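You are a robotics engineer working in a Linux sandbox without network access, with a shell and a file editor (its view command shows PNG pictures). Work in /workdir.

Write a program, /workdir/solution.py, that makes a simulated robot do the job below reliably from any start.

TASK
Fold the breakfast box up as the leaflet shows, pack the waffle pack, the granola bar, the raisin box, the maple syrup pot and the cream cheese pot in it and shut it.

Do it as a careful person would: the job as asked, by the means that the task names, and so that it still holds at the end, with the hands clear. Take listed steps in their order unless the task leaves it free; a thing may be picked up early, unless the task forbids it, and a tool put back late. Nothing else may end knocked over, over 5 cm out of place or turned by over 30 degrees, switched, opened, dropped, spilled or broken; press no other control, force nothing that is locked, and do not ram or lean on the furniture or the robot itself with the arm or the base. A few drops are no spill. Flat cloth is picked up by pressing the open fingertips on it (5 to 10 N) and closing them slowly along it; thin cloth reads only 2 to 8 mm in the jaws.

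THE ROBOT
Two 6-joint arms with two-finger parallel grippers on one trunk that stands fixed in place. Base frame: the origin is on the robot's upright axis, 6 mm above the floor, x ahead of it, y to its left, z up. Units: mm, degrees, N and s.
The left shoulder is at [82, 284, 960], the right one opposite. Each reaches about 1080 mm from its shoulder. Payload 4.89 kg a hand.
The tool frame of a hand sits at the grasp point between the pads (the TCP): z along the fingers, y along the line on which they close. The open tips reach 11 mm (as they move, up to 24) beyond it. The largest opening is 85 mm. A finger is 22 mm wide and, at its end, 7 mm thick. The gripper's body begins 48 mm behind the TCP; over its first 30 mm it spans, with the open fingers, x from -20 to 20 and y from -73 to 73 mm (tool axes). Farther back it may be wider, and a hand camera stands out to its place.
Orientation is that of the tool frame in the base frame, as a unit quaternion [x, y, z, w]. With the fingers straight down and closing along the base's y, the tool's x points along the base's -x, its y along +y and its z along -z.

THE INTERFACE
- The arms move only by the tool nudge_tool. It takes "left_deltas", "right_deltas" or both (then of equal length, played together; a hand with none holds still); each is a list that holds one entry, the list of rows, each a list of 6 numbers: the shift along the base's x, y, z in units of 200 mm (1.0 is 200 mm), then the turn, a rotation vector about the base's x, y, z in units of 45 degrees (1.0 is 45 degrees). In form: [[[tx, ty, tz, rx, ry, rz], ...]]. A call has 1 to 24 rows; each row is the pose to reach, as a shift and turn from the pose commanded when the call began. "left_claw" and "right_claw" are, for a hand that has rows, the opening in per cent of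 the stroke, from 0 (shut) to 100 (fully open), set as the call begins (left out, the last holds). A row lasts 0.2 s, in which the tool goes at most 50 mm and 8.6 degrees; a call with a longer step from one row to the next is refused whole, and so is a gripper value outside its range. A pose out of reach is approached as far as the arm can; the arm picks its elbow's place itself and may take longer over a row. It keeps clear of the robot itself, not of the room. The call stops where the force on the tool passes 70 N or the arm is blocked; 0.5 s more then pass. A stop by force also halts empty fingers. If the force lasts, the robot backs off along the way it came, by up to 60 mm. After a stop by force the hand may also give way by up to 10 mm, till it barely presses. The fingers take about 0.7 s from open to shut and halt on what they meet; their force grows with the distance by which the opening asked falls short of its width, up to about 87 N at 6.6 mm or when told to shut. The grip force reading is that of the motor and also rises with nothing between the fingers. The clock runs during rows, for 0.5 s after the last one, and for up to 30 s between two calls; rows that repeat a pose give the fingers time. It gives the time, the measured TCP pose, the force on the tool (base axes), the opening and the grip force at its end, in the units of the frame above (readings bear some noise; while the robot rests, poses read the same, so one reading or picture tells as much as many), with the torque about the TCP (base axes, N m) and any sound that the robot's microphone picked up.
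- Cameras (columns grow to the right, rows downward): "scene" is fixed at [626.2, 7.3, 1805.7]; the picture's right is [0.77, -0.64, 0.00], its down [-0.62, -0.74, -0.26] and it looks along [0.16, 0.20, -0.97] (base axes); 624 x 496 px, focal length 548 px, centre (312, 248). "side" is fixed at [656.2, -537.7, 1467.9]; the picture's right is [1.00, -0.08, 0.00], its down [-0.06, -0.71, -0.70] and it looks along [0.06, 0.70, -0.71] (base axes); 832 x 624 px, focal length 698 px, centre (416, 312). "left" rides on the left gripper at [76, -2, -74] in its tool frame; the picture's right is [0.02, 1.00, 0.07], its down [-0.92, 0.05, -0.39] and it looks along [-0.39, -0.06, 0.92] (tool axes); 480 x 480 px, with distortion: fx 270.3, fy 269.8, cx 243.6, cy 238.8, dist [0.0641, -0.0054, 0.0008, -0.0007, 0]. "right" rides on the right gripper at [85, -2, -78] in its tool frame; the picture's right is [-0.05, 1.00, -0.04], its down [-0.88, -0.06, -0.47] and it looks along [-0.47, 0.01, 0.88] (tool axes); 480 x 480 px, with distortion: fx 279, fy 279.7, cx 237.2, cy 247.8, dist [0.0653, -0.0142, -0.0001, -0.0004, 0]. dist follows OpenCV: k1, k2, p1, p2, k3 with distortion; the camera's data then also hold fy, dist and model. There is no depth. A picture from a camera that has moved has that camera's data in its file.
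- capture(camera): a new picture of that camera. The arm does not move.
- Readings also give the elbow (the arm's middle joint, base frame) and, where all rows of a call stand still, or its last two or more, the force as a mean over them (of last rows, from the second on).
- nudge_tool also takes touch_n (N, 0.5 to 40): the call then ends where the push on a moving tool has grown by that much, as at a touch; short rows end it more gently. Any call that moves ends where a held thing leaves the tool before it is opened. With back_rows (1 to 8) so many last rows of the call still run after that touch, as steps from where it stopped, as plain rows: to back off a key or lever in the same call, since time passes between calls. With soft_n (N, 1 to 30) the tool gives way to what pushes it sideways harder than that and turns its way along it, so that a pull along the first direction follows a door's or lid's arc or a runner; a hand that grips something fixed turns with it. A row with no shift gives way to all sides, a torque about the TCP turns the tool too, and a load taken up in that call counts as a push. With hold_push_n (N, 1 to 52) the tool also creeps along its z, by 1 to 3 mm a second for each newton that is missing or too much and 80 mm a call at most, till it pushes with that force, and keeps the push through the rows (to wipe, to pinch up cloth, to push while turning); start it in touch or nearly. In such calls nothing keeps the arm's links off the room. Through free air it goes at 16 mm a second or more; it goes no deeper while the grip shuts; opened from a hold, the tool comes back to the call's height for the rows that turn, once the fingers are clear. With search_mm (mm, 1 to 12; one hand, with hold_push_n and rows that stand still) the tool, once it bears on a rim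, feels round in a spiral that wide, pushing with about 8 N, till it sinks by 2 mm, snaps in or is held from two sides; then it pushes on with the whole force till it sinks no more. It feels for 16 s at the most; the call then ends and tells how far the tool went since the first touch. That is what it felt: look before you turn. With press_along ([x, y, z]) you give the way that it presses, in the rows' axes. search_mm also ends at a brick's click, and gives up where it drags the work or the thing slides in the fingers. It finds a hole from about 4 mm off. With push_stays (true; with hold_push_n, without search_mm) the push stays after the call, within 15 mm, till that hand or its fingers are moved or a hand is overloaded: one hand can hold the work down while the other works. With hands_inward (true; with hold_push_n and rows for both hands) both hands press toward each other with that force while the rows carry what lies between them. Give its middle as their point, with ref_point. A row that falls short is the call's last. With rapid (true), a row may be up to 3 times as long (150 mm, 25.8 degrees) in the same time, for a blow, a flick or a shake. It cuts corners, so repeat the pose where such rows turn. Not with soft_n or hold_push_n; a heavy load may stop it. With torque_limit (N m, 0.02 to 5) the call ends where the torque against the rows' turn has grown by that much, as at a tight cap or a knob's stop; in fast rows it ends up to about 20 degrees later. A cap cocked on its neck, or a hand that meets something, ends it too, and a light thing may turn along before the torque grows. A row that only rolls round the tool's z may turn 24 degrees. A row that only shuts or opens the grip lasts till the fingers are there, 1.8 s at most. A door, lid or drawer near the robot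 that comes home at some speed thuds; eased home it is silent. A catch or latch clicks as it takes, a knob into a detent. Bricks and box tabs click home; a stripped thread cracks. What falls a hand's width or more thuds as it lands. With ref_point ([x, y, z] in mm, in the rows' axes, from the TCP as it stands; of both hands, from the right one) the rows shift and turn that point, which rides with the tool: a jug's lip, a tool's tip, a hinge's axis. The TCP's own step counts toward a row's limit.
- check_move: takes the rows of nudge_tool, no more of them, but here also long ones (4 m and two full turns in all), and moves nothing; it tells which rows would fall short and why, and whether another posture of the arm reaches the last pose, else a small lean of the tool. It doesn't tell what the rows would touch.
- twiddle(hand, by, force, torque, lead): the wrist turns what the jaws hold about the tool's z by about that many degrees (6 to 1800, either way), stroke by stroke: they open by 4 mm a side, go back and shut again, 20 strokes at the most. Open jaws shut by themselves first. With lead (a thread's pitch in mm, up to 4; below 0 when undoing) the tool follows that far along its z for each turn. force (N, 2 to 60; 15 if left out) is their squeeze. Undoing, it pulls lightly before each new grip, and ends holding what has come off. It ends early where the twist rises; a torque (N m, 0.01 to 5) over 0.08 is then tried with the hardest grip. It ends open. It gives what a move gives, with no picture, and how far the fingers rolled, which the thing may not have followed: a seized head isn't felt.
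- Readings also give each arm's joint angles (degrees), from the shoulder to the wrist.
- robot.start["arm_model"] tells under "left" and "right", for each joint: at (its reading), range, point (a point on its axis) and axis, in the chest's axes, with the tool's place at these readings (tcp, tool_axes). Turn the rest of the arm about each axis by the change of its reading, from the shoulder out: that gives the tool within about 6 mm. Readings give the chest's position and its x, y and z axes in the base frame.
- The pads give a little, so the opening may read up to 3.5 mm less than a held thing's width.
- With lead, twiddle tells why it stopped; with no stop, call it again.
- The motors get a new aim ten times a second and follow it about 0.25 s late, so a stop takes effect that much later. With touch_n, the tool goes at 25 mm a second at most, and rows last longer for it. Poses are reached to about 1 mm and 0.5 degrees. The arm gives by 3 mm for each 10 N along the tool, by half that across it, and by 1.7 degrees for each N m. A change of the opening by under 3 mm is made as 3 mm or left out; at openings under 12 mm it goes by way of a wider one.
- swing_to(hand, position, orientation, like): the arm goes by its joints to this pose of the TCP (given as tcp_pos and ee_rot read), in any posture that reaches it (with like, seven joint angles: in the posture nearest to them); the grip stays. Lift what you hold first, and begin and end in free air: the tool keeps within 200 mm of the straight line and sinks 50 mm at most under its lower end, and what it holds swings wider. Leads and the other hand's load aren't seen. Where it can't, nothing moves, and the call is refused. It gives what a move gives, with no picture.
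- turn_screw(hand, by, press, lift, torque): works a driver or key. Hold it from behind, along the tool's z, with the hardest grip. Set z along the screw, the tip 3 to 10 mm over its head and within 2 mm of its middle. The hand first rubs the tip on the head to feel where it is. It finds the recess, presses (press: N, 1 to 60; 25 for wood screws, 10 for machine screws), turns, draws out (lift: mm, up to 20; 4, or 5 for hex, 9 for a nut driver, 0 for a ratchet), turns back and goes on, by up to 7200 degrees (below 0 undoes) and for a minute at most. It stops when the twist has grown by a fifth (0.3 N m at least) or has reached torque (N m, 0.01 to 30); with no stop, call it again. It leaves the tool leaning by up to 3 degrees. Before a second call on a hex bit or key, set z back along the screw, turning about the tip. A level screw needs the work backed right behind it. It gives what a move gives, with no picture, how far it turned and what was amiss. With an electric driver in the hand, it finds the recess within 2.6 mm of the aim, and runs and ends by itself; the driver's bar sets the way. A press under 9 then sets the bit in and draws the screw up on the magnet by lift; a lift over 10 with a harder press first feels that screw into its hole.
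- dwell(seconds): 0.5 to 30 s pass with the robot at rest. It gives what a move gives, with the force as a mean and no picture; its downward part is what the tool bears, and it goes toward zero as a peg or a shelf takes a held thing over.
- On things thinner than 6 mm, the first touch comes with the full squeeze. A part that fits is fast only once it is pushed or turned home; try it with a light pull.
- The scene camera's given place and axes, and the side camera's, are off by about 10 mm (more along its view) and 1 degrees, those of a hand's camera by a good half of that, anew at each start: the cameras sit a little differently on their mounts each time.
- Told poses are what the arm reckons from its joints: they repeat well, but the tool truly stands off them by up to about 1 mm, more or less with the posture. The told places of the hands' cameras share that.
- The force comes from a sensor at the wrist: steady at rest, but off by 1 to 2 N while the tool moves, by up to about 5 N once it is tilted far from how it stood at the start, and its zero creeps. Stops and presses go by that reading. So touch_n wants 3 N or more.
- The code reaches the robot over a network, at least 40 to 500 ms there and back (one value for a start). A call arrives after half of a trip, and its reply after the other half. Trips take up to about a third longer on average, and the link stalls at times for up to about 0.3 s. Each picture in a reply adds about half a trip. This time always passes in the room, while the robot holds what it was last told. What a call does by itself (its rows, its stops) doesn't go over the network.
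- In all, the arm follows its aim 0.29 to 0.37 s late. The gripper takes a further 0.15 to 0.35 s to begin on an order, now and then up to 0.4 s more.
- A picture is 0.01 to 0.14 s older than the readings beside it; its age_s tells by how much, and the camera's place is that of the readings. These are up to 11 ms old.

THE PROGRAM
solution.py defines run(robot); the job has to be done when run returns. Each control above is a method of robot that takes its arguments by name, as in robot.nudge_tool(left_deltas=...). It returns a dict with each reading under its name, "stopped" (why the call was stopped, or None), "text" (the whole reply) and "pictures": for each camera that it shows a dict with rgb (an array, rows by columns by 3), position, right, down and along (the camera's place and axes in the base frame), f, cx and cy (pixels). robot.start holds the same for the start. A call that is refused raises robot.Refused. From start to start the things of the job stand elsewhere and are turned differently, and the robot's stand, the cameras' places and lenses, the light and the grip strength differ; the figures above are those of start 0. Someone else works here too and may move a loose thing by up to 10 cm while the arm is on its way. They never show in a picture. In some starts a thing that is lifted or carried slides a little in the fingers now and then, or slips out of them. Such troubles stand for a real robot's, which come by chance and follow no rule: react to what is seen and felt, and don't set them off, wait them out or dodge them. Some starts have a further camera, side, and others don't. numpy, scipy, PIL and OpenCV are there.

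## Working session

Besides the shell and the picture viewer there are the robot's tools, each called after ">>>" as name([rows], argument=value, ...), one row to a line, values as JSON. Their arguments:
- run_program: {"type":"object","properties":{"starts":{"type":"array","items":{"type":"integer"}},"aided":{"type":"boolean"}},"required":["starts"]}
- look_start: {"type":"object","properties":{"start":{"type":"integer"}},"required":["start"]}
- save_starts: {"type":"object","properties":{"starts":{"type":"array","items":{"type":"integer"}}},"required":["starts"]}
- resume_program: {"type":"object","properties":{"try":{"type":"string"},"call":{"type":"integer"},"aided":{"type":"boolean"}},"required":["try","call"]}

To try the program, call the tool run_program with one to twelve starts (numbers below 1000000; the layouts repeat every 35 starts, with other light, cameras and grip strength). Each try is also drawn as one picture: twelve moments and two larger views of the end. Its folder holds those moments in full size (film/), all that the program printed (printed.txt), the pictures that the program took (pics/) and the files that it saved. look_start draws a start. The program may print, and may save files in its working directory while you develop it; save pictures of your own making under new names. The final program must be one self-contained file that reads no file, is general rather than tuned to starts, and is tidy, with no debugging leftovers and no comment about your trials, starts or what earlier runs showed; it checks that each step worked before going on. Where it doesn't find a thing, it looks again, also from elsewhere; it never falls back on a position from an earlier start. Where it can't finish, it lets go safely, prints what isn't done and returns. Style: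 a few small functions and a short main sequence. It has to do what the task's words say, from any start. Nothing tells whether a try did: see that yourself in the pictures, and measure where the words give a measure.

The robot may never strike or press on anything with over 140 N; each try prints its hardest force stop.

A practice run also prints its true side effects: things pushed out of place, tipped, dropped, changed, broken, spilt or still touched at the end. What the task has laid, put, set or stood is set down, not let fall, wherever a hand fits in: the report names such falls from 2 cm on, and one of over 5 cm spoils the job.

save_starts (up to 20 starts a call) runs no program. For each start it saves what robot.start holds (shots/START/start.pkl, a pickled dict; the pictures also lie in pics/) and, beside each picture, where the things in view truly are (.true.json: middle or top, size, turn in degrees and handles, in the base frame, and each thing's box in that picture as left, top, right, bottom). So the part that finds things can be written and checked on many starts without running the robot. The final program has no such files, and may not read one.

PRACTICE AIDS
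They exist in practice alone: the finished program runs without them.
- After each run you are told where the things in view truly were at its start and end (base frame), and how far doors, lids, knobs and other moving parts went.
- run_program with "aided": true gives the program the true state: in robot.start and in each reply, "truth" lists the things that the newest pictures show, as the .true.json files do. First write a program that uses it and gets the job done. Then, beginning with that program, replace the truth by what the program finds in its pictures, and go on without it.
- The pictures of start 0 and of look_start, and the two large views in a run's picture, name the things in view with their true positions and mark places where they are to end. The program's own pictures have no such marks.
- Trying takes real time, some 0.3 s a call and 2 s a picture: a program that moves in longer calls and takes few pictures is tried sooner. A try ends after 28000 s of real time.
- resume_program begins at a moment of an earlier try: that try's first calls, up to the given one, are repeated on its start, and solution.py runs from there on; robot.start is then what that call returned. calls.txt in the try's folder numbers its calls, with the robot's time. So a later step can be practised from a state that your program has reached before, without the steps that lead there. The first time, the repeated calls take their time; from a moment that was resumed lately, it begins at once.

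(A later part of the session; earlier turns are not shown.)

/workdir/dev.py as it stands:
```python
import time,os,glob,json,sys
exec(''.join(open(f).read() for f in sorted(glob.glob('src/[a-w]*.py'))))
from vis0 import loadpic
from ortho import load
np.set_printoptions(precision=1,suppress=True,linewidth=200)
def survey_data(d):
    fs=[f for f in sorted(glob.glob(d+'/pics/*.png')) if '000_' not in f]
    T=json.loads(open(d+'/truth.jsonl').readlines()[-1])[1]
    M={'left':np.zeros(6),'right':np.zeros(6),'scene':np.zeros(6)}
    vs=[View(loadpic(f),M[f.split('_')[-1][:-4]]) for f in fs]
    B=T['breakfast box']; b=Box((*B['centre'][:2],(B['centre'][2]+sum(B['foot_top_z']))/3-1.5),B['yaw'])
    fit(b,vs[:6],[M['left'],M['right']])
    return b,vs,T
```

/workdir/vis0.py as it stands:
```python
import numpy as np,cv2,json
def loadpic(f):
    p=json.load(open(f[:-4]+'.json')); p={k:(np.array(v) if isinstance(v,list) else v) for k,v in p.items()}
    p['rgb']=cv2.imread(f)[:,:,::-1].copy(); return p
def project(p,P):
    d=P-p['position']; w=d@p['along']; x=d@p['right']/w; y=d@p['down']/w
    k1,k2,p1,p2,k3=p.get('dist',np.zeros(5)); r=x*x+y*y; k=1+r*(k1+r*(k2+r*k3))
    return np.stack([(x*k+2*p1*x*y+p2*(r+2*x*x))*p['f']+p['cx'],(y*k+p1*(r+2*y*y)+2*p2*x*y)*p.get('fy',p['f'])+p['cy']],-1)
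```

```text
truly, at the start (base frame, mm): breakfast box middle [775.0, 98.0, 750.0], turned 20.0 degrees; waffle pack middle [934.0, -321.0, 759.0], turned -66.0 degrees; breakfast box inside top [774.0, 99.0, 752.0], turned 20.0 degrees; granola bar middle [800.0, -207.0, 757.0], turned 47.0 degrees; raisin box middle [789.0, -355.0, 757.0], turned -72.0 degrees; maple syrup pot middle [631.0, -202.0, 759.0], turned 23.0 degrees; cream cheese pot middle [900.0, -426.0, 759.0], turned 35.0 degrees; breakfast box left back ear middle [614.0, 165.0, 750.0], turned to 0.0 degrees (shut 90.0, open 0.0); breakfast box left side middle [654.0, 54.0, 750.0], turned to 0.0 degrees (shut 90.0, open 0.0); breakfast box left lid wing middle [584.0, 278.0, 750.0], turned to 0.0 degrees (shut 90.0, open 0.0); breakfast box left front ear middle [694.0, -56.0, 750.0], turned to -0.0 degrees (shut 90.0, open 0.0); breakfast box back wall middle [734.0, 209.0, 750.0], turned to -0.0 degrees (shut 90.0, open 0.0); breakfast box lid middle [696.0, 315.0, 750.0], turned to -0.0 degrees (shut 90.0, open 0.0); breakfast box front wall middle [815.0, -13.0, 750.0], turned to -0.0 degrees (shut 90.0, open 0.0)
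truly, at the end (base frame, mm): breakfast box middle [730.0, 85.0, 750.0], turned -6.0 degrees; waffle pack middle [685.0, 70.0, 762.0], turned 84.0 degrees; breakfast box inside top [730.0, 86.0, 752.0], turned -6.0 degrees; granola bar middle [743.0, 64.0, 760.0], turned 84.0 degrees; raisin box middle [722.0, 144.0, 760.0], turned 174.0 degrees; maple syrup pot middle [787.0, 48.0, 762.0], turned -7.0 degrees; cream cheese pot middle [794.0, 112.0, 762.0], turned -7.0 degrees; breakfast box left back ear middle [667.0, 180.0, 777.0], turned to 89.5 degrees (shut 90.0, open 0.0); breakfast box back wall middle [739.0, 177.0, 777.0], turned to 87.6 degrees (shut 90.0, open 0.0); breakfast box left lid wing middle [636.0, 98.0, 784.0], turned to 96.4 degrees (shut 90.0, open 0.0)
truly, parts that move: breakfast box left back ear turns from 90 (shut) to 0 (open) degrees: 0 at the start, -28.1 to 147.1 on the way, 89.5 at the end; breakfast box left side turns from 90 (shut) to 0 (open) degrees: 0 at the start, 0 to 153 on the way, 89.4 at the end; breakfast box left lid wing turns from 90 (shut) to 0 (open) degrees: 0 at the start, 0 to 160.9 on the way, 96.4 at the end; breakfast box left front ear turns from 90 (shut) to 0 (open) degrees: -0 at the start, -52.4 to 147.2 on the way, 89.6 at the end; breakfast box back wall turns from 90 (shut) to 0 (open) degrees: -0 at the start, -0.1 to 90.5 on the way, 87.6 at the end; breakfast box lid turns from 90 (shut) to 0 (open) degrees: -0 at the start, -1.1 to 91.6 on the way, 91.6 at the end; breakfast box front wall turns from 90 (shut) to 0 (open) degrees: -0 at the start, -0 to 90.5 on the way, 89.5 at the end; breakfast box lid flap turns from 90 (shut) to 0 (open) degrees: 0 at the start, 0 to 120.2 on the way, 88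 at the end
The box is folded, packed and shut.

start 321: the program ran to its end; ended at 1513 s after 767 calls; force stops 0; side effects: none; picture: runs/056_start321/film.png
truly, at the start (base frame, mm): breakfast box middle [760.0, 257.0, 739.0], turned 21.0 degrees; waffle pack middle [822.0, -185.0, 748.0], turned -36.0 degrees; breakfast box inside top [760.0, 258.0, 740.0], turned 21.0 degrees; granola bar middle [929.0, -143.0, 746.0], turned 8.0 degrees; raisin box middle [813.0, -47.0, 746.0], turned -29.0 degrees; maple syrup pot middle [910.0, 16.0, 747.0], turned 117.0 degrees; cream cheese pot middle [992.0, -8.0, 747.0], turned 172.0 degrees; breakfast box back wall middle [717.0, 367.0, 739.0], turned to -0.0 degrees (shut 90.0, open 0.0); breakfast box left back ear middle [598.0, 320.0, 739.0], turned to 0.0 degrees (shut 90.0, open 0.0); breakfast box lid middle [677.0, 472.0, 739.0], turned to -0.0 degrees (shut 90.0, open 0.0); breakfast box left lid wing middle [565.0, 433.0, 739.0], turned to 0.0 degrees (shut 90.0, open 0.0); breakfast box left side middle [641.0, 210.0, 739.0], turned to 0.0 degrees (shut 90.0, open 0.0); breakfast box right back ear middle [837.0, 413.0, 739.0], turned to 0.0 degrees (shut 90.0, open 0.0); breakfast box right lid wing middle [785.0, 518.0, 739.0], turned to 0.0 degrees (shut 90.0, open 0.0); breakfast box lid flap middle [637.0, 574.0, 739.0], turned to -0.0 degrees (shut 90.0, open 0.0); breakfast box right side middle [880.0, 303.0, 739.0], turned to 0.0 degrees (shut 90.0, open 0.0)
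truly, at the end (base frame, mm): breakfast box middle [696.0, 139.0, 739.0], turned 3.0 degrees; waffle pack middle [654.0, 115.0, 751.0], turned 93.0 degrees; breakfast box inside top [696.0, 140.0, 740.0], turned 3.0 degrees; granola bar middle [713.0, 121.0, 749.0], turned 93.0 degrees; raisin box middle [678.0, 196.0, 749.0], turned -177.0 degrees; maple syrup pot middle [762.0, 112.0, 750.0], turned 102.0 degrees; cream cheese pot middle [757.0, 177.0, 750.0], turned -168.0 degrees; breakfast box left back ear middle [619.0, 223.0, 766.0], turned to 89.5 degrees (shut 90.0, open 0.0); breakfast box back wall middle [691.0, 231.0, 766.0], turned to 87.7 degrees (shut 90.0, open 0.0); breakfast box left lid wing middle [601.0, 137.0, 772.0], turned to 95.3 degrees (shut 90.0, open 0.0); breakfast box left side middle [595.0, 133.0, 766.0], turned to 89.5 degrees (shut 90.0, open 0.0); breakfast box right back ear middle [764.0, 231.0, 766.0], turned to 89.5 degrees (shut 90.0, open 0.0); breakfast box lid middle [696.0, 146.0, 793.0], turned to 91.5 degrees (shut 90.0, open 0.0)
truly, parts that move: breakfast box back wall turns from 90 (shut) to 0 (open) degrees: -0 at the start, -0.1 to 90.5 on the way, 87.7 at the end; breakfast box left back ear turns from 90 (shut) to 0 (open) degrees: 0 at the start, -25 to 147.1 on the way, 89.5 at the end; breakfast box lid turns from 90 (shut) to 0 (open) degrees: -0 at the start, -1.1 to 91.5 on the way, 91.5 at the end; breakfast box left lid wing turns from 90 (shut) to 0 (open) degrees: 0 at the start, 0 to 159 on the way, 95.3 at the end; breakfast box left side turns from 90 (shut) to 0 (open) degrees: 0 at the start, 0 to 151.6 on the way, 89.5 at the end; breakfast box right back ear turns from 90 (shut) to 0 (open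) degrees: 0 at the start, -36.7 to 147 on the way, 89.5 at the end; breakfast box right lid wing turns from 90 (shut) to 0 (open) degrees: 0 at the start, 0 to 159.3 on the way, 94 at the end; breakfast box lid flap turns from 90 (shut) to 0 (open) degrees: -0 at the start, -0 to 120.3 on the way, 88.1 at the end
The box is folded, packed and shut.

start 322: the program ran to its end; ended at 1264 s after 732 calls; force stops 0; side effects: none; picture: runs/056_start322/film.png
truly, at the start (base frame, mm): breakfast box middle [782.0, 180.0, 737.0], turned -1.0 degrees; waffle pack middle [803.0, -186.0, 745.0], turned 141.0 degrees; breakfast box inside top [782.0, 182.0, 738.0], turned -1.0 degrees; granola bar middle [921.0, -160.0, 744.0], turned -101.0 degrees; raisin box middle [821.0, -76.0, 744.0], turned 168.0 degrees; maple syrup pot middle [706.0, -101.0, 745.0], turned -95.0 degrees; cream cheese pot middle [680.0, -188.0, 745.0], turned 137.0 degrees; breakfast box left back ear middle [657.0, 301.0, 737.0], turned to 0.0 degrees (shut 90.0, open 0.0); breakfast box left side middle [654.0, 183.0, 737.0], turned to 0.0 degrees (shut 90.0, open 0.0); breakfast box back wall middle [785.0, 299.0, 737.0], turned to -0.0 degrees (shut 90.0, open 0.0); breakfast box left lid wing middle [669.0, 418.0, 737.0], turned to 0.0 degrees (shut 90.0, open 0.0); breakfast box left front ear middle [652.0, 66.0, 737.0], turned to -0.0 degrees (shut 90.0, open 0.0); breakfast box lid middle [787.0, 412.0, 737.0], turned to 0.0 degrees (shut 90.0, open 0.0); breakfast box front wall middle [780.0, 62.0, 737.0], turned to -0.0 degrees (shut 90.0, open 0.0); breakfast box wall top middle [779.0, 32.0, 737.0], turned to -0.0 degrees (shut 90.0, open 0.0);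 breakfast box inner wall middle [779.0, 3.0, 737.0], turned to -0.0 degrees (shut 90.0, open 0.0)
truly, at the end (base frame, mm): breakfast box middle [711.0, 115.0, 737.0], turned 4.0 degrees; waffle pack middle [668.0, 93.0, 748.0], turned 94.0 degrees; breakfast box inside top [711.0, 117.0, 738.0], turned 4.0 degrees; granola bar middle [727.0, 96.0, 747.0], turned 94.0 degrees; raisin box middle [692.0, 175.0, 747.0], turned -176.0 degrees; maple syrup pot middle [777.0, 90.0, 748.0], turned -177.0 degrees; cream cheese pot middle [772.0, 154.0, 748.0], turned 2.0 degrees; breakfast box left back ear middle [633.0, 199.0, 763.0], turned to 89.5 degrees (shut 90.0, open 0.0); breakfast box back wall middle [705.0, 208.0, 763.0], turned to 87.6 degrees (shut 90.0, open 0.0); breakfast box left lid wing middle [615.0, 113.0, 770.0], turned to 93.6 degrees (shut 90.0, open 0.0); breakfast box left side middle [610.0, 109.0, 763.0], turned to 89.4 degrees (shut 90.0, open 0.0); breakfast box right back ear middle [778.0, 209.0, 763.0], turned to 89.5 degrees (shut 90.0, open 0.0)
truly, parts that move: breakfast box left back ear turns from 90 (shut) to 0 (open) degrees: 0 at the start, -12 to 147.1 on the way, 89.5 at the end; breakfast box left side turns from 90 (shut) to 0 (open) degrees: 0 at the start, 0 to 146.1 on the way, 89.4 at the end; breakfast box back wall turns from 90 (shut) to 0 (open) degrees: -0 at the start, -0.3 to 90.5 on the way, 87.6 at the end; breakfast box left lid wing turns from 90 (shut) to 0 (open) degrees: 0 at the start, 0 to 157.3 on the way, 93.6 at the end; breakfast box left front ear turns from 90 (shut) to 0 (open) degrees: -0 at the start, -27.4 to 147.8 on the way, 89.6 at the end; breakfast box lid turns from 90 (shut) to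 0 (open) degrees: 0 at the start, -1.1 to 91.7 on the way, 91.7 at the end; breakfast box front wall turns from 90 (shut) to 0 (open) degrees: -0 at the start, -0 to 90.6 on the way, 89.5 at the end; breakfast box wall top turns from 90 (shut) to 0 (open) degrees: -0 at the start, -0 to 98.7 on the way, 90.1 at the end
The box is folded, packed and shut.

start 323: the program ran to its end; ended at 1528 s after 855 calls; force stops 0; side effects: none; picture: runs/056_start323/film.png
truly, at the start (base frame, mm): breakfast box middle [723.0, 328.0, 736.0], turned -14.0 degrees; waffle pack middle [747.0, 6.0, 745.0], turned -166.0 degrees; breakfast box inside top [723.0, 329.0, 738.0], turned -14.0 degrees; granola bar middle [908.0, -133.0, 744.0], turned -137.0 degrees; raisin box middle [627.0, 75.0, 744.0], turned -41.0 degrees; maple syrup pot middle [901.0, -6.0, 744.0], turned -105.0 degrees; cream cheese pot middle [661.0, -149.0, 744.0], turned 151.0 degrees; breakfast box left side middle [598.0, 360.0, 736.0], turned to 0.0 degrees (shut 90.0, open 0.0); breakfast box left back ear middle [628.0, 473.0, 736.0], turned to 0.0 degrees (shut 90.0, open 0.0); breakfast box left front ear middle [569.0, 246.0, 736.0], turned to -0.0 degrees (shut 90.0, open 0.0); breakfast box back wall middle [752.0, 442.0, 736.0], turned to -0.0 degrees (shut 90.0, open 0.0); breakfast box front wall middle [693.0, 213.0, 736.0], turned to -0.0 degrees (shut 90.0, open 0.0); breakfast box left lid wing middle [667.0, 584.0, 736.0], turned to 0.0 degrees (shut 90.0, open 0.0); breakfast box wall top middle [686.0, 184.0, 736.0], turned to -0.0 degrees (shut 90.0, open 0.0); breakfast box inner wall middle [678.0, 156.0, 736.0], turned to -0.0 degrees (shut 90.0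, open 0.0); breakfast box lid middle [780.0, 552.0, 736.0], turned to 0.0 degrees (shut 90.0, open 0.0)
truly, at the end (base frame, mm): breakfast box middle [690.0, 201.0, 736.0], turned 3.0 degrees; waffle pack middle [645.0, 177.0, 748.0], turned 93.0 degrees; breakfast box inside top [690.0, 203.0, 738.0], turned 3.0 degrees; granola bar middle [705.0, 182.0, 747.0], turned 93.0 degrees; raisin box middle [672.0, 258.0, 747.0], turned 3.0 degrees; maple syrup pot middle [754.0, 173.0, 747.0], turned 172.0 degrees; cream cheese pot middle [751.0, 237.0, 747.0], turned -178.0 degrees; breakfast box left back ear middle [613.0, 285.0, 763.0], turned to 89.4 degrees (shut 90.0, open 0.0); breakfast box back wall middle [685.0, 294.0, 763.0], turned to 87.5 degrees (shut 90.0, open 0.0); breakfast box left lid wing middle [595.0, 199.0, 771.0], turned to 95.3 degrees (shut 90.0, open 0.0); breakfast box left side middle [588.0, 196.0, 763.0], turned to 89.2 degrees (shut 90.0, open 0.0); breakfast box lid middle [690.0, 208.0, 792.0], turned to 90.9 degrees (shut 90.0, open 0.0); breakfast box right back ear middle [758.0, 293.0, 763.0], turned to 89.4 degrees (shut 90.0, open 0.0); breakfast box right lid wing middle [785.0, 209.0, 771.0], turned to 94.9 degrees (shut 90.0, open 0.0); breakfast box left front ear middle [622.0, 109.0, 763.0], turned to 89.6 degrees (shut 90.0, open 0.0)
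truly, parts that move: breakfast box left side turns from 90 (shut) to 0 (open) degrees: 0 at the start, 0 to 146.8 on the way, 89.2 at the end; breakfast box left back ear turns from 90 (shut) to 0 (open) degrees: 0 at the start, -12.9 to 147.3 on the way, 89.4 at the end; breakfast box left front ear turns from 90 (shut) to 0 (open) degrees: -0 at the start, -27.9 to 147.3 on the way, 89.6 at the end; breakfast box back wall turns from 90 (shut) to 0 (open) degrees: -0 at the start, -0.1 to 90.5 on the way, 87.5 at the end; breakfast box front wall turns from 90 (shut) to 0 (open) degrees: -0 at the start, -0 to 90.5 on the way, 89.5 at the end; breakfast box left lid wing turns from 90 (shut) to 0 (open) degrees: 0 at the start, 0 to 159.2 on the way, 95.3 at the end; breakfast box wall top turns from 90 (shut) to 0 (open) degrees: -0 at the start, -0 to 98.3 on the way, 89.7 at the end; breakfast box inner wall turns from 90 (shut) to 0 (open) degrees: -0 at the start, -0 to 109.2 on the way, 89.6 at the end
The box is folded, packed and shut.

start 324: the program ran to its end; ended at 1485 s after 767 calls; force stops 0; side effects: none; picture: runs/056_start324/film.png
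truly, at the start (base frame, mm): breakfast box middle [794.0, 174.0, 740.0], turned 6.0 degrees; waffle pack middle [922.0, -261.0, 748.0], turned -170.0 degrees; breakfast box inside top [793.0, 176.0, 741.0], turned 6.0 degrees; granola bar middle [842.0, -140.0, 748.0], turned -41.0 degrees; raisin box middle [733.0, -265.0, 747.0], turned 25.0 degrees; maple syrup pot middle [693.0, -101.0, 748.0], turned -141.0 degrees; cream cheese pot middle [667.0, -212.0, 748.0], turned -71.0 degrees; breakfast box left side middle [666.0, 161.0, 740.0], turned to 0.0 degrees (shut 90.0, open 0.0); breakfast box left front ear middle [679.0, 44.0, 740.0], turned to -0.0 degrees (shut 90.0, open 0.0); breakfast box left back ear middle [654.0, 278.0, 740.0], turned to 0.0 degrees (shut 90.0, open 0.0); breakfast box front wall middle [806.0, 57.0, 740.0], turned to -0.0 degrees (shut 90.0, open 0.0); breakfast box back wall middle [781.0, 292.0, 740.0], turned to -0.0 degrees (shut 90.0, open 0.0); breakfast box wall top middle [809.0, 27.0, 740.0], turned to -0.0 degrees (shut 90.0, open 0.0); breakfast box left lid wing middle [652.0, 395.0, 740.0], turned to 0.0 degrees (shut 90.0, open 0.0); breakfast box inner wall middle [812.0, -2.0, 740.0], turned to -0.0 degrees (shut 90.0, open 0.0); breakfast box lid middle [769.0, 404.0, 740.0], turned to 0.0 degrees (shut 90.0, open 0.0)
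truly, at the end (base frame, mm): breakfast box middle [699.0, 127.0, 740.0], turned -6.0 degrees; waffle pack middle [652.0, 109.0, 751.0], turned 85.0 degrees; breakfast box inside top [699.0, 129.0, 741.0], turned -6.0 degrees; granola bar middle [711.0, 105.0, 751.0], turned 84.0 degrees; raisin box middle [690.0, 187.0, 750.0], turned 174.0 degrees; maple syrup pot middle [756.0, 90.0, 751.0], turned -7.0 degrees; cream cheese pot middle [764.0, 154.0, 751.0], turned -7.0 degrees; breakfast box left back ear middle [636.0, 222.0, 766.0], turned to 89.5 degrees (shut 90.0, open 0.0); breakfast box back wall middle [708.0, 219.0, 766.0], turned to 87.6 degrees (shut 90.0, open 0.0); breakfast box left lid wing middle [604.0, 140.0, 773.0], turned to 94.7 degrees (shut 90.0, open 0.0); breakfast box left side middle [598.0, 137.0, 766.0], turned to 89.8 degrees (shut 90.0, open 0.0); breakfast box lid middle [700.0, 134.0, 794.0], turned to 91.7 degrees (shut 90.0, open 0.0); breakfast box right back ear middle [780.0, 208.0, 766.0], turned to 89.5 degrees (shut 90.0, open 0.0)
truly, parts that move: breakfast box left side turns from 90 (shut) to 0 (open) degrees: 0 at the start, 0 to 152.4 on the way, 89.8 at the end; breakfast box left front ear turns from 90 (shut) to 0 (open) degrees: -0 at the start, -50.5 to 147.3 on the way, 89.6 at the end; breakfast box left back ear turns from 90 (shut) to 0 (open) degrees: 0 at the start, -26.4 to 147 on the way, 89.5 at the end; breakfast box front wall turns from 90 (shut) to 0 (open) degrees: -0 at the start, -0 to 90.5 on the way, 89.5 at the end; breakfast box back wall turns from 90 (shut) to 0 (open) degrees: -0 at the start, -0.2 to 90.5 on the way, 87.6 at the end; breakfast box wall top turns from 90 (shut) to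 0 (open) degrees: -0 at the start, -0 to 98.6 on the way, 92.7 at the end; breakfast box left lid wing turns from 90 (shut) to 0 (open) degrees: 0 at the start, 0 to 158.5 on the way, 94.7 at the end; breakfast box inner wall turns from 90 (shut) to 0 (open) degrees: -0 at the start, -0 to 110 on the way, 86.6 at the end
The box is folded, packed and shut.

start 325: the program ran to its end; ended at 1650 s after 838 calls; force stops 0; side effects: none; picture: runs/056_start325/film.png
truly, at the start (base frame, mm): breakfast box middle [739.0, 231.0, 735.0], turned -3.0 degrees; waffle pack middle [970.0, -6.0, 743.0], turned -82.0 degrees; breakfast box inside top [739.0, 232.0, 737.0], turned -3.0 degrees; granola bar middle [899.0, -111.0, 743.0], turned -94.0 degrees; raisin box middle [690.0, -118.0, 742.0], turned 166.0 degrees; maple syrup pot middle [786.0, -197.0, 744.0], turned -142.0 degrees; cream cheese pot middle [789.0, -63.0, 744.0], turned 93.0 degrees; breakfast box left back ear middle [616.0, 354.0, 735.0], turned to 0.0 degrees (shut 90.0, open 0.0); breakfast box left side middle [611.0, 237.0, 735.0], turned to 0.0 degrees (shut 90.0, open 0.0); breakfast box back wall middle [744.0, 349.0, 735.0], turned to -0.0 degrees (shut 90.0, open 0.0); breakfast box left lid wing middle [632.0, 471.0, 735.0], turned to 0.0 degrees (shut 90.0, open 0.0); breakfast box lid middle [749.0, 462.0, 735.0], turned to 0.0 degrees (shut 90.0, open 0.0); breakfast box left front ear middle [605.0, 119.0, 735.0], turned to -0.0 degrees (shut 90.0, open 0.0); breakfast box front wall middle [733.0, 113.0, 735.0], turned to -0.0 degrees (shut 90.0, open 0.0); breakfast box right back ear middle [872.0, 342.0, 735.0], turned to 0.0 degrees (shut 90.0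, open 0.0); breakfast box right side middle [867.0, 225.0, 735.0], turned to 0.0 degrees (shut 90.0, open 0.0)
truly, at the end (base frame, mm): breakfast box middle [715.0, 108.0, 735.0], turned 3.0 degrees; waffle pack middle [673.0, 87.0, 746.0], turned 93.0 degrees; breakfast box inside top [715.0, 110.0, 737.0], turned 3.0 degrees; granola bar middle [731.0, 90.0, 746.0], turned 93.0 degrees; raisin box middle [697.0, 168.0, 745.0], turned -177.0 degrees; maple syrup pot middle [778.0, 83.0, 747.0], turned 2.0 degrees; cream cheese pot middle [775.0, 148.0, 747.0], turned 2.0 degrees; breakfast box left back ear middle [638.0, 193.0, 762.0], turned to 89.4 degrees (shut 90.0, open 0.0); breakfast box back wall middle [710.0, 201.0, 762.0], turned to 87.6 degrees (shut 90.0, open 0.0); breakfast box left lid wing middle [620.0, 107.0, 769.0], turned to 95.0 degrees (shut 90.0, open 0.0)
truly, parts that move: breakfast box left back ear turns from 90 (shut) to 0 (open) degrees: 0 at the start, -14.5 to 147 on the way, 89.4 at the end; breakfast box left side turns from 90 (shut) to 0 (open) degrees: 0 at the start, 0 to 147.6 on the way, 89.4 at the end; breakfast box back wall turns from 90 (shut) to 0 (open) degrees: -0 at the start, -0 to 90.5 on the way, 87.6 at the end; breakfast box left lid wing turns from 90 (shut) to 0 (open) degrees: 0 at the start, 0 to 159.3 on the way, 95 at the end; breakfast box lid turns from 90 (shut) to 0 (open) degrees: 0 at the start, -1.1 to 91.5 on the way, 91.4 at the end; breakfast box left front ear turns from 90 (shut) to 0 (open) degrees: -0 at the start, -31.2 to 147.4 on the way, 89.6 at the end; breakfast box front wall turns from 90 (shut) to 0 (open) degrees: -0 at the start, -0 to 90.5 on the way, 89.5 at the end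; breakfast box right back ear turns from 90 (shut) to 0 (open) degrees: 0 at the start, -28 to 147.1 on the way, 89.4 at the end
The box is folded, packed and shut.

start 326: the program ran to its end; ended at 1678 s after 841 calls; force stops 0; side effects: none; picture: runs/056_start326/film.png
truly, at the start (base frame, mm): breakfast box middle [780.0, 290.0, 743.0], turned -12.0 degrees; waffle pack middle [1004.0, -168.0, 751.0], turned -174.0 degrees; breakfast box inside top [780.0, 292.0, 745.0], turned -12.0 degrees; granola bar middle [985.0, -31.0, 751.0], turned -102.0 degrees; raisin box middle [880.0, -214.0, 750.0], turned 37.0 degrees; maple syrup pot middle [818.0, -7.0, 751.0], turned 93.0 degrees; cream cheese pot middle [939.0, 62.0, 751.0], turned -107.0 degrees; breakfast box left side middle [654.0, 316.0, 743.0], turned to 0.0 degrees (shut 90.0, open 0.0); breakfast box left front ear middle [631.0, 201.0, 743.0], turned to -0.0 degrees (shut 90.0, open 0.0); breakfast box front wall middle [756.0, 174.0, 743.0], turned to -0.0 degrees (shut 90.0, open 0.0); breakfast box left back ear middle [679.0, 431.0, 743.0], turned to 0.0 degrees (shut 90.0, open 0.0); breakfast box wall top middle [750.0, 145.0, 743.0], turned to -0.0 degrees (shut 90.0, open 0.0); breakfast box back wall middle [804.0, 406.0, 743.0], turned to -0.0 degrees (shut 90.0, open 0.0); breakfast box inner wall middle [744.0, 116.0, 743.0], turned to -0.0 degrees (shut 90.0, open 0.0); breakfast box right side middle [905.0, 264.0, 743.0], turned to 0.0 degrees (shut 90.0, open 0.0); breakfast box right front ear middle [881.0, 149.0, 743.0], turned to -0.0 degrees (shut 90.0, open 0.0)
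truly, at the end (base frame, mm): breakfast box middle [709.0, 120.0, 743.0], turned 1.0 degrees; waffle pack middle [666.0, 97.0, 754.0], turned 91.0 degrees; granola bar middle [724.0, 99.0, 754.0], turned 90.0 degrees; raisin box middle [694.0, 178.0, 753.0], turned -180.0 degrees; maple syrup pot middle [771.0, 90.0, 754.0], turned 0.0 degrees; cream cheese pot middle [771.0, 154.0, 754.0], turned -20.0 degrees; breakfast box left back ear middle [636.0, 207.0, 770.0], turned to 89.5 degrees (shut 90.0, open 0.0); breakfast box back wall middle [708.0, 212.0, 770.0], turned to 87.6 degrees (shut 90.0, open 0.0); breakfast box left lid wing middle [614.0, 122.0, 776.0], turned to 95.4 degrees (shut 90.0, open 0.0); breakfast box left side middle [608.0, 118.0, 770.0], turned to 89.9 degrees (shut 90.0, open 0.0); breakfast box right back ear middle [780.0, 209.0, 770.0], turned to 89.5 degrees (shut 90.0, open 0.0); breakfast box lid middle [709.0, 127.0, 797.0], turned to 92.0 degrees (shut 90.0, open 0.0)
truly, parts that move: breakfast box left side turns from 90 (shut) to 0 (open) degrees: 0 at the start, 0 to 149.8 on the way, 89.9 at the end; breakfast box left front ear turns from 90 (shut) to 0 (open) degrees: -0 at the start, -41.1 to 147 on the way, 89.6 at the end; breakfast box front wall turns from 90 (shut) to 0 (open) degrees: -0 at the start, -0 to 90.5 on the way, 89.5 at the end; breakfast box left back ear turns from 90 (shut) to 0 (open) degrees: 0 at the start, -20.7 to 147.3 on the way, 89.5 at the end; breakfast box wall top turns from 90 (shut) to 0 (open) degrees: -0 at the start, -0 to 98.4 on the way, 89.9 at the end; breakfast box back wall turns from 90 (shut) to 0 (open) degrees: -0 at the start, -0 to 90.5 on the way, 87.6 at the end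; breakfast box inner wall turns from 90 (shut) to 0 (open) degrees: -0 at the start, -0 to 108.8 on the way, 89.3 at the end; breakfast box right side turns from 90 (shut) to 0 (open) degrees: 0 at the start, 0 to 152 on the way, 89.9 at the end
The box is folded, packed and shut.

start 330: the program ran to its end; ended at 1534 s after 849 calls; force stops 0; side effects: none; picture: runs/056_start330/film.png
truly, at the start (base frame, mm): breakfast box middle [812.0, 216.0, 737.0], turned -7.0 degrees; waffle pack middle [1039.0, -36.0, 746.0], turned 124.0 degrees; breakfast box inside top [812.0, 217.0, 739.0], turned -7.0 degrees; granola bar middle [751.0, -229.0, 745.0], turned 175.0 degrees; raisin box middle [973.0, -228.0, 745.0], turned -57.0 degrees; maple syrup pot middle [917.0, -109.0, 745.0], turned 52.0 degrees; cream cheese pot middle [773.0, -102.0, 745.0], turned 105.0 degrees; breakfast box left side middle [685.0, 231.0, 737.0], turned to 0.0 degrees (shut 90.0, open 0.0); breakfast box left front ear middle [671.0, 114.0, 737.0], turned to -0.0 degrees (shut 90.0, open 0.0); breakfast box left back ear middle [699.0, 347.0, 737.0], turned to 0.0 degrees (shut 90.0, open 0.0); breakfast box front wall middle [798.0, 98.0, 737.0], turned to -0.0 degrees (shut 90.0, open 0.0); breakfast box wall top middle [795.0, 68.0, 737.0], turned to -0.0 degrees (shut 90.0, open 0.0); breakfast box back wall middle [826.0, 333.0, 737.0], turned to -0.0 degrees (shut 90.0, open 0.0); breakfast box left lid wing middle [722.0, 462.0, 737.0], turned to 0.0 degrees (shut 90.0, open 0.0); breakfast box inner wall middle [791.0, 39.0, 737.0], turned to -0.0 degrees (shut 90.0, open 0.0); breakfast box lid middle [839.0, 445.0, 737.0], turned to 0.0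 degrees (shut 90.0, open 0.0)
truly, at the end (base frame, mm): breakfast box middle [788.0, 81.0, 737.0], turned 0.0 degrees; waffle pack middle [1038.0, -34.0, 746.0], turned 124.0 degrees; breakfast box inside top [788.0, 82.0, 739.0], turned 0.0 degrees; granola bar middle [804.0, 61.0, 748.0], turned 90.0 degrees; raisin box middle [773.0, 141.0, 748.0], turned 1.0 degrees; maple syrup pot middle [851.0, 50.0, 748.0], turned -21.0 degrees; cream cheese pot middle [849.0, 116.0, 748.0], turned -1.0 degrees; breakfast box left lid wing middle [692.0, 281.0, 832.0], turned to 96.0 degrees (shut 90.0, open 0.0); breakfast box lid flap middle [786.0, 357.0, 881.0], turned to 71.1 degrees (shut 90.0, open 0.0); breakfast box lid middle [787.0, 289.0, 813.0], turned to -0.9 degrees (shut 90.0, open 0.0); breakfast box left back ear middle [715.0, 170.0, 764.0], turned to 86.4 degrees (shut 90.0, open 0.0); breakfast box right lid wing middle [882.0, 282.0, 832.0], turned to 95.4 degrees (shut 90.0, open 0.0)
truly, parts that move: breakfast box left side turns from 90 (shut) to 0 (open) degrees: 0 at the start, 0 to 150.5 on the way, 89.9 at the end; breakfast box left front ear turns from 90 (shut) to 0 (open) degrees: -0 at the start, -43.6 to 147.4 on the way, 89.6 at the end; breakfast box left back ear turns from 90 (shut) to 0 (open) degrees: 0 at the start, -22 to 147.3 on the way, 86.4 at the end; breakfast box front wall turns from 90 (shut) to 0 (open) degrees: -0 at the start, -0 to 90.5 on the way, 89.5 at the end; breakfast box wall top turns from 90 (shut) to 0 (open) degrees: -0 at the start, -0 to 98.5 on the way, 91.3 at the end; breakfast box back wall turns from 90 (shut) to 0 (open) degrees: -0 at the start, -0.6 to 88.7 on the way, 33.5 at the end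; breakfast box left lid wing turns from 90 (shut) to 0 (open) degrees: 0 at the start, 0 to 160.3 on the way, 96 at the end; breakfast box inner wall turns from 90 (shut) to 0 (open) degrees: -0 at the start, -0 to 109.2 on the way, 87.9 at the end
Not done: packing the food, shutting the box; not in the box: waffle pack

start 332: the program ran to its end; ended at 1493 s after 853 calls; force stops 0; side effects: none; picture: runs/056_start332/film.png
truly, at the start (base frame, mm): breakfast box middle [798.0, 22.0, 733.0], turned 4.0 degrees; waffle pack middle [866.0, -249.0, 742.0], turned 87.0 degrees; breakfast box inside top [798.0, 24.0, 734.0], turned 4.0 degrees; granola bar middle [818.0, -433.0, 740.0], turned 79.0 degrees; raisin box middle [942.0, -179.0, 740.0], turned -24.0 degrees; maple syrup pot middle [800.0, -205.0, 741.0], turned 82.0 degrees; cream cheese pot middle [944.0, -423.0, 741.0], turned -17.0 degrees; breakfast box left back ear middle [662.0, 130.0, 733.0], turned to 0.0 degrees (shut 90.0, open 0.0); breakfast box left side middle [671.0, 13.0, 733.0], turned to 0.0 degrees (shut 90.0, open 0.0); breakfast box left lid wing middle [664.0, 248.0, 733.0], turned to 0.0 degrees (shut 90.0, open 0.0); breakfast box left front ear middle [680.0, -104.0, 733.0], turned to -0.0 degrees (shut 90.0, open 0.0); breakfast box back wall middle [790.0, 140.0, 733.0], turned to -0.0 degrees (shut 90.0, open 0.0); breakfast box inner wall middle [812.0, -155.0, 733.0], turned to -0.0 degrees (shut 90.0, open 0.0); breakfast box wall top middle [809.0, -126.0, 733.0], turned to -0.0 degrees (shut 90.0, open 0.0); breakfast box lid middle [781.0, 253.0, 733.0], turned to 0.0 degrees (shut 90.0, open 0.0)
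truly, at the end (base frame, mm): breakfast box middle [755.0, 61.0, 733.0], turned -7.0 degrees; waffle pack middle [709.0, 45.0, 745.0], turned 83.0 degrees; breakfast box inside top [755.0, 63.0, 734.0], turned -7.0 degrees; granola bar middle [767.0, 40.0, 743.0], turned 83.0 degrees; raisin box middle [748.0, 121.0, 743.0], turned 173.0 degrees; maple syrup pot middle [812.0, 23.0, 744.0], turned -8.0 degrees; cream cheese pot middle [821.0, 87.0, 744.0], turned 2.0 degrees; breakfast box left back ear middle [694.0, 158.0, 759.0], turned to 89.5 degrees (shut 90.0, open 0.0)
truly, parts that move: breakfast box left back ear turns from 90 (shut) to 0 (open) degrees: 0 at the start, -23 to 147.4 on the way, 89.5 at the end; breakfast box left side turns from 90 (shut) to 0 (open) degrees: 0 at the start, 0 to 151.1 on the way, 89.8 at the end; breakfast box left lid wing turns from 90 (shut) to 0 (open) degrees: 0 at the start, 0 to 159.7 on the way, 95.4 at the end; breakfast box left front ear turns from 90 (shut) to 0 (open) degrees: -0 at the start, -45.9 to 147.4 on the way, 89.6 at the end; breakfast box back wall turns from 90 (shut) to 0 (open) degrees: -0 at the start, -0 to 90.5 on the way, 87.9 at the end; breakfast box inner wall turns from 90 (shut) to 0 (open) degrees: -0 at the start, -0 to 109.3 on the way, 86.4 at the end; breakfast box wall top turns from 90 (shut) to 0 (open) degrees: -0 at the start, -0 to 98.4 on the way, 92.8 at the end; breakfast box lid turns from 90 (shut) to 0 (open) degrees: 0 at the start, -1.1 to 91.2 on the way, 91.2 at the end
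The box is folded, packed and shut.
```

```bash
cd /workdir; ls runs/056_start315 runs/056_start315/pics | head -80; cat t14.py; cat m.py; cat runs/056_start315/printed.txt; head -5 runs/056_start330/calls.txt
```

```text
runs/056_start315:
calls.txt
film
film.png
pics
printed.txt
solution.py

runs/056_start315/pics:
000_left.json
000_left.png
000_right.json
000_right.png
000_scene.json
000_scene.png
000_side.json
000_side.png
009_scene.json
009_scene.png
030_left.json
030_left.png
034_left.json
034_left.png
038_left.json
038_left.png
046_right.json
046_right.png
050_right.json
050_right.png
054_right.json
054_right.png
059_scene.json
059_scene.png
063_right.json
063_right.png
067_right.json
067_right.png
071_right.json
071_right.png
074_right.json
074_right.png
078_right.json
078_right.png
081_right.json
081_right.png
085_right.json
085_right.png
088_right.json
088_right.png
092_right.json
092_right.png
099_left.json
099_left.png
103_left.json
103_left.png
106_left.json
106_left.png
exec(open('dev.py').read())
def log(*a): pass
def ferr(*a): return ''
def mounts(d):
    l=[l for l in open(d+'/log.txt') if l[0]=='['][0]; import re
    a=[np.array(x.split(),float) for x in re.findall(r'\[(.*?)\]',l)]; return {'left':a[2],'right':a[3]}
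def pic(d,n):
    f=glob.glob(f'runs/{d}/pics/{n}_*.png')[0]; return View(loadpic(f),mounts('runs/'+d)[f.split('_')[-1][:-4]])
if __name__=='__main__':
  v=pic('041_start2',247); b=Box((692,180,741.5),4.4); b.angles['left side']=90
  for a in range(0,120,10):
    b.angles['right side']=a; c=b.shape(v)>0; print(a,v.bare[c].sum(),v.card[c].sum())
  b.angles['right side']=90
  im=v.rgb[...,::-1].copy(); im[cv2.Canny(b.shape(v)*255,9,9)>0]=(0,0,255); im[cv2.Canny(v.card*255,9,9)>0]=(255,255,255); cv2.imwrite('/tmp/a.png',im[300:750])
  v=pic('041_start21',709); it=Item('cream cheese pot'); print(v.colours(grid(np.arange(1010,1030,2.),np.arange(-193,-173,2.),768)).mean((0,1)), it.label(1).mean((0,1)))
  for c in it.candidates(v,vec(1021,-183,749.5),60,2): print(c,it.measure(v,*c[1:]))
import sys,cv2,numpy as np
# m.py out cols scale files...
out,cols,sc=sys.argv[1],int(sys.argv[2]),float(sys.argv[3])
ims=[]
for f in sys.argv[4:]:
    im=cv2.imread(f); im=cv2.resize(im,None,fx=sc,fy=sc,interpolation=cv2.INTER_CUBIC if sc>1 else cv2.INTER_AREA)
    cv2.putText(im,'/'.join(f.split('/')[-3::2]),(4,14),0,.45,(0,255,255),1); ims.append(im)
H=max(i.shape[0] for i in ims);W=max(i.shape[1] for i in ims)
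ims=[cv2.copyMakeBorder(i,0,H-i.shape[0],0,W-i.shape[1],0) for i in ims]
while len(ims)%cols: ims.append(np.zeros_like(ims[0]))
cv2.imwrite(out,np.vstack([np.hstack(ims[i:i+cols]) for i in range(0,len(ims),cols)]))
Not done: folding the box, packing the food, shutting the box; the cream cheese pot was not found
1 1.7 s nudge_tool
2 2.9 s dwell
3 5.6 s nudge_tool
4 7.4 s nudge_tool
5 8.5 s dwell
```

View /workdir/runs/056_start315/film.png

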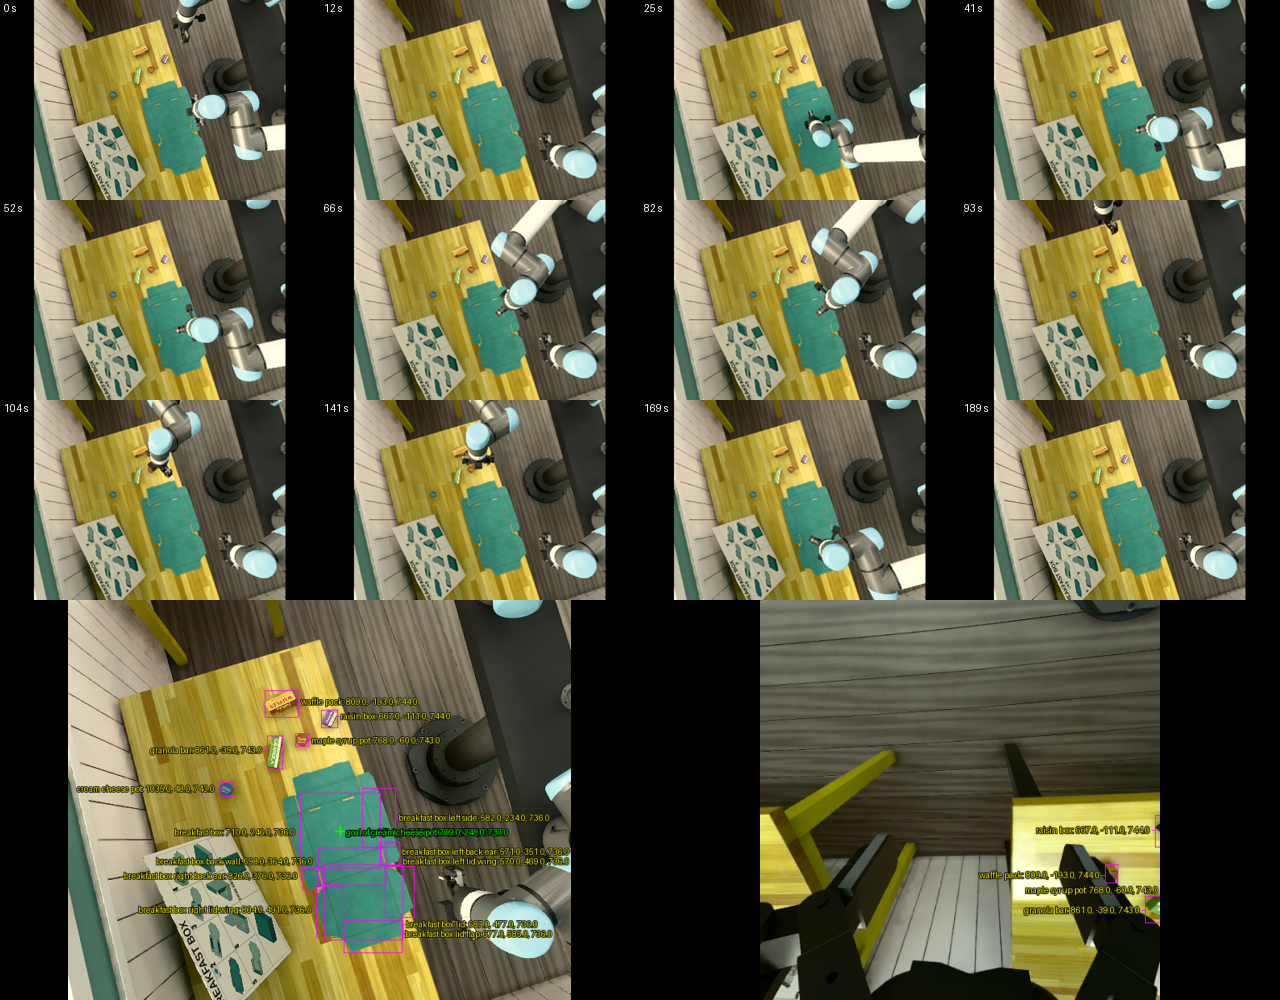

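```bash
cd /workdir && cat dev.py; python3 m.py /tmp/a.png 4 0.8 $(ls runs/056_start315/pics/*.png | tail -12)
```

```text
import time,os,glob,json,sys
exec(''.join(open(f).read() for f in sorted(glob.glob('src/[a-w]*.py'))))
from vis0 import loadpic
from ortho import load
np.set_printoptions(precision=1,suppress=True,linewidth=200)
def survey_data(d):
    fs=[f for f in sorted(glob.glob(d+'/pics/*.png')) if '000_' not in f]
    T=json.loads(open(d+'/truth.jsonl').readlines()[-1])[1]
    M={'left':np.zeros(6),'right':np.zeros(6),'scene':np.zeros(6)}
    vs=[View(loadpic(f),M[f.split('_')[-1][:-4]]) for f in fs]
    B=T['breakfast box']; b=Box((*B['centre'][:2],(B['centre'][2]+sum(B['foot_top_z']))/3-1.5),B['yaw'])
    fit(b,vs[:6],[M['left'],M['right']])
    return b,vs,T
```

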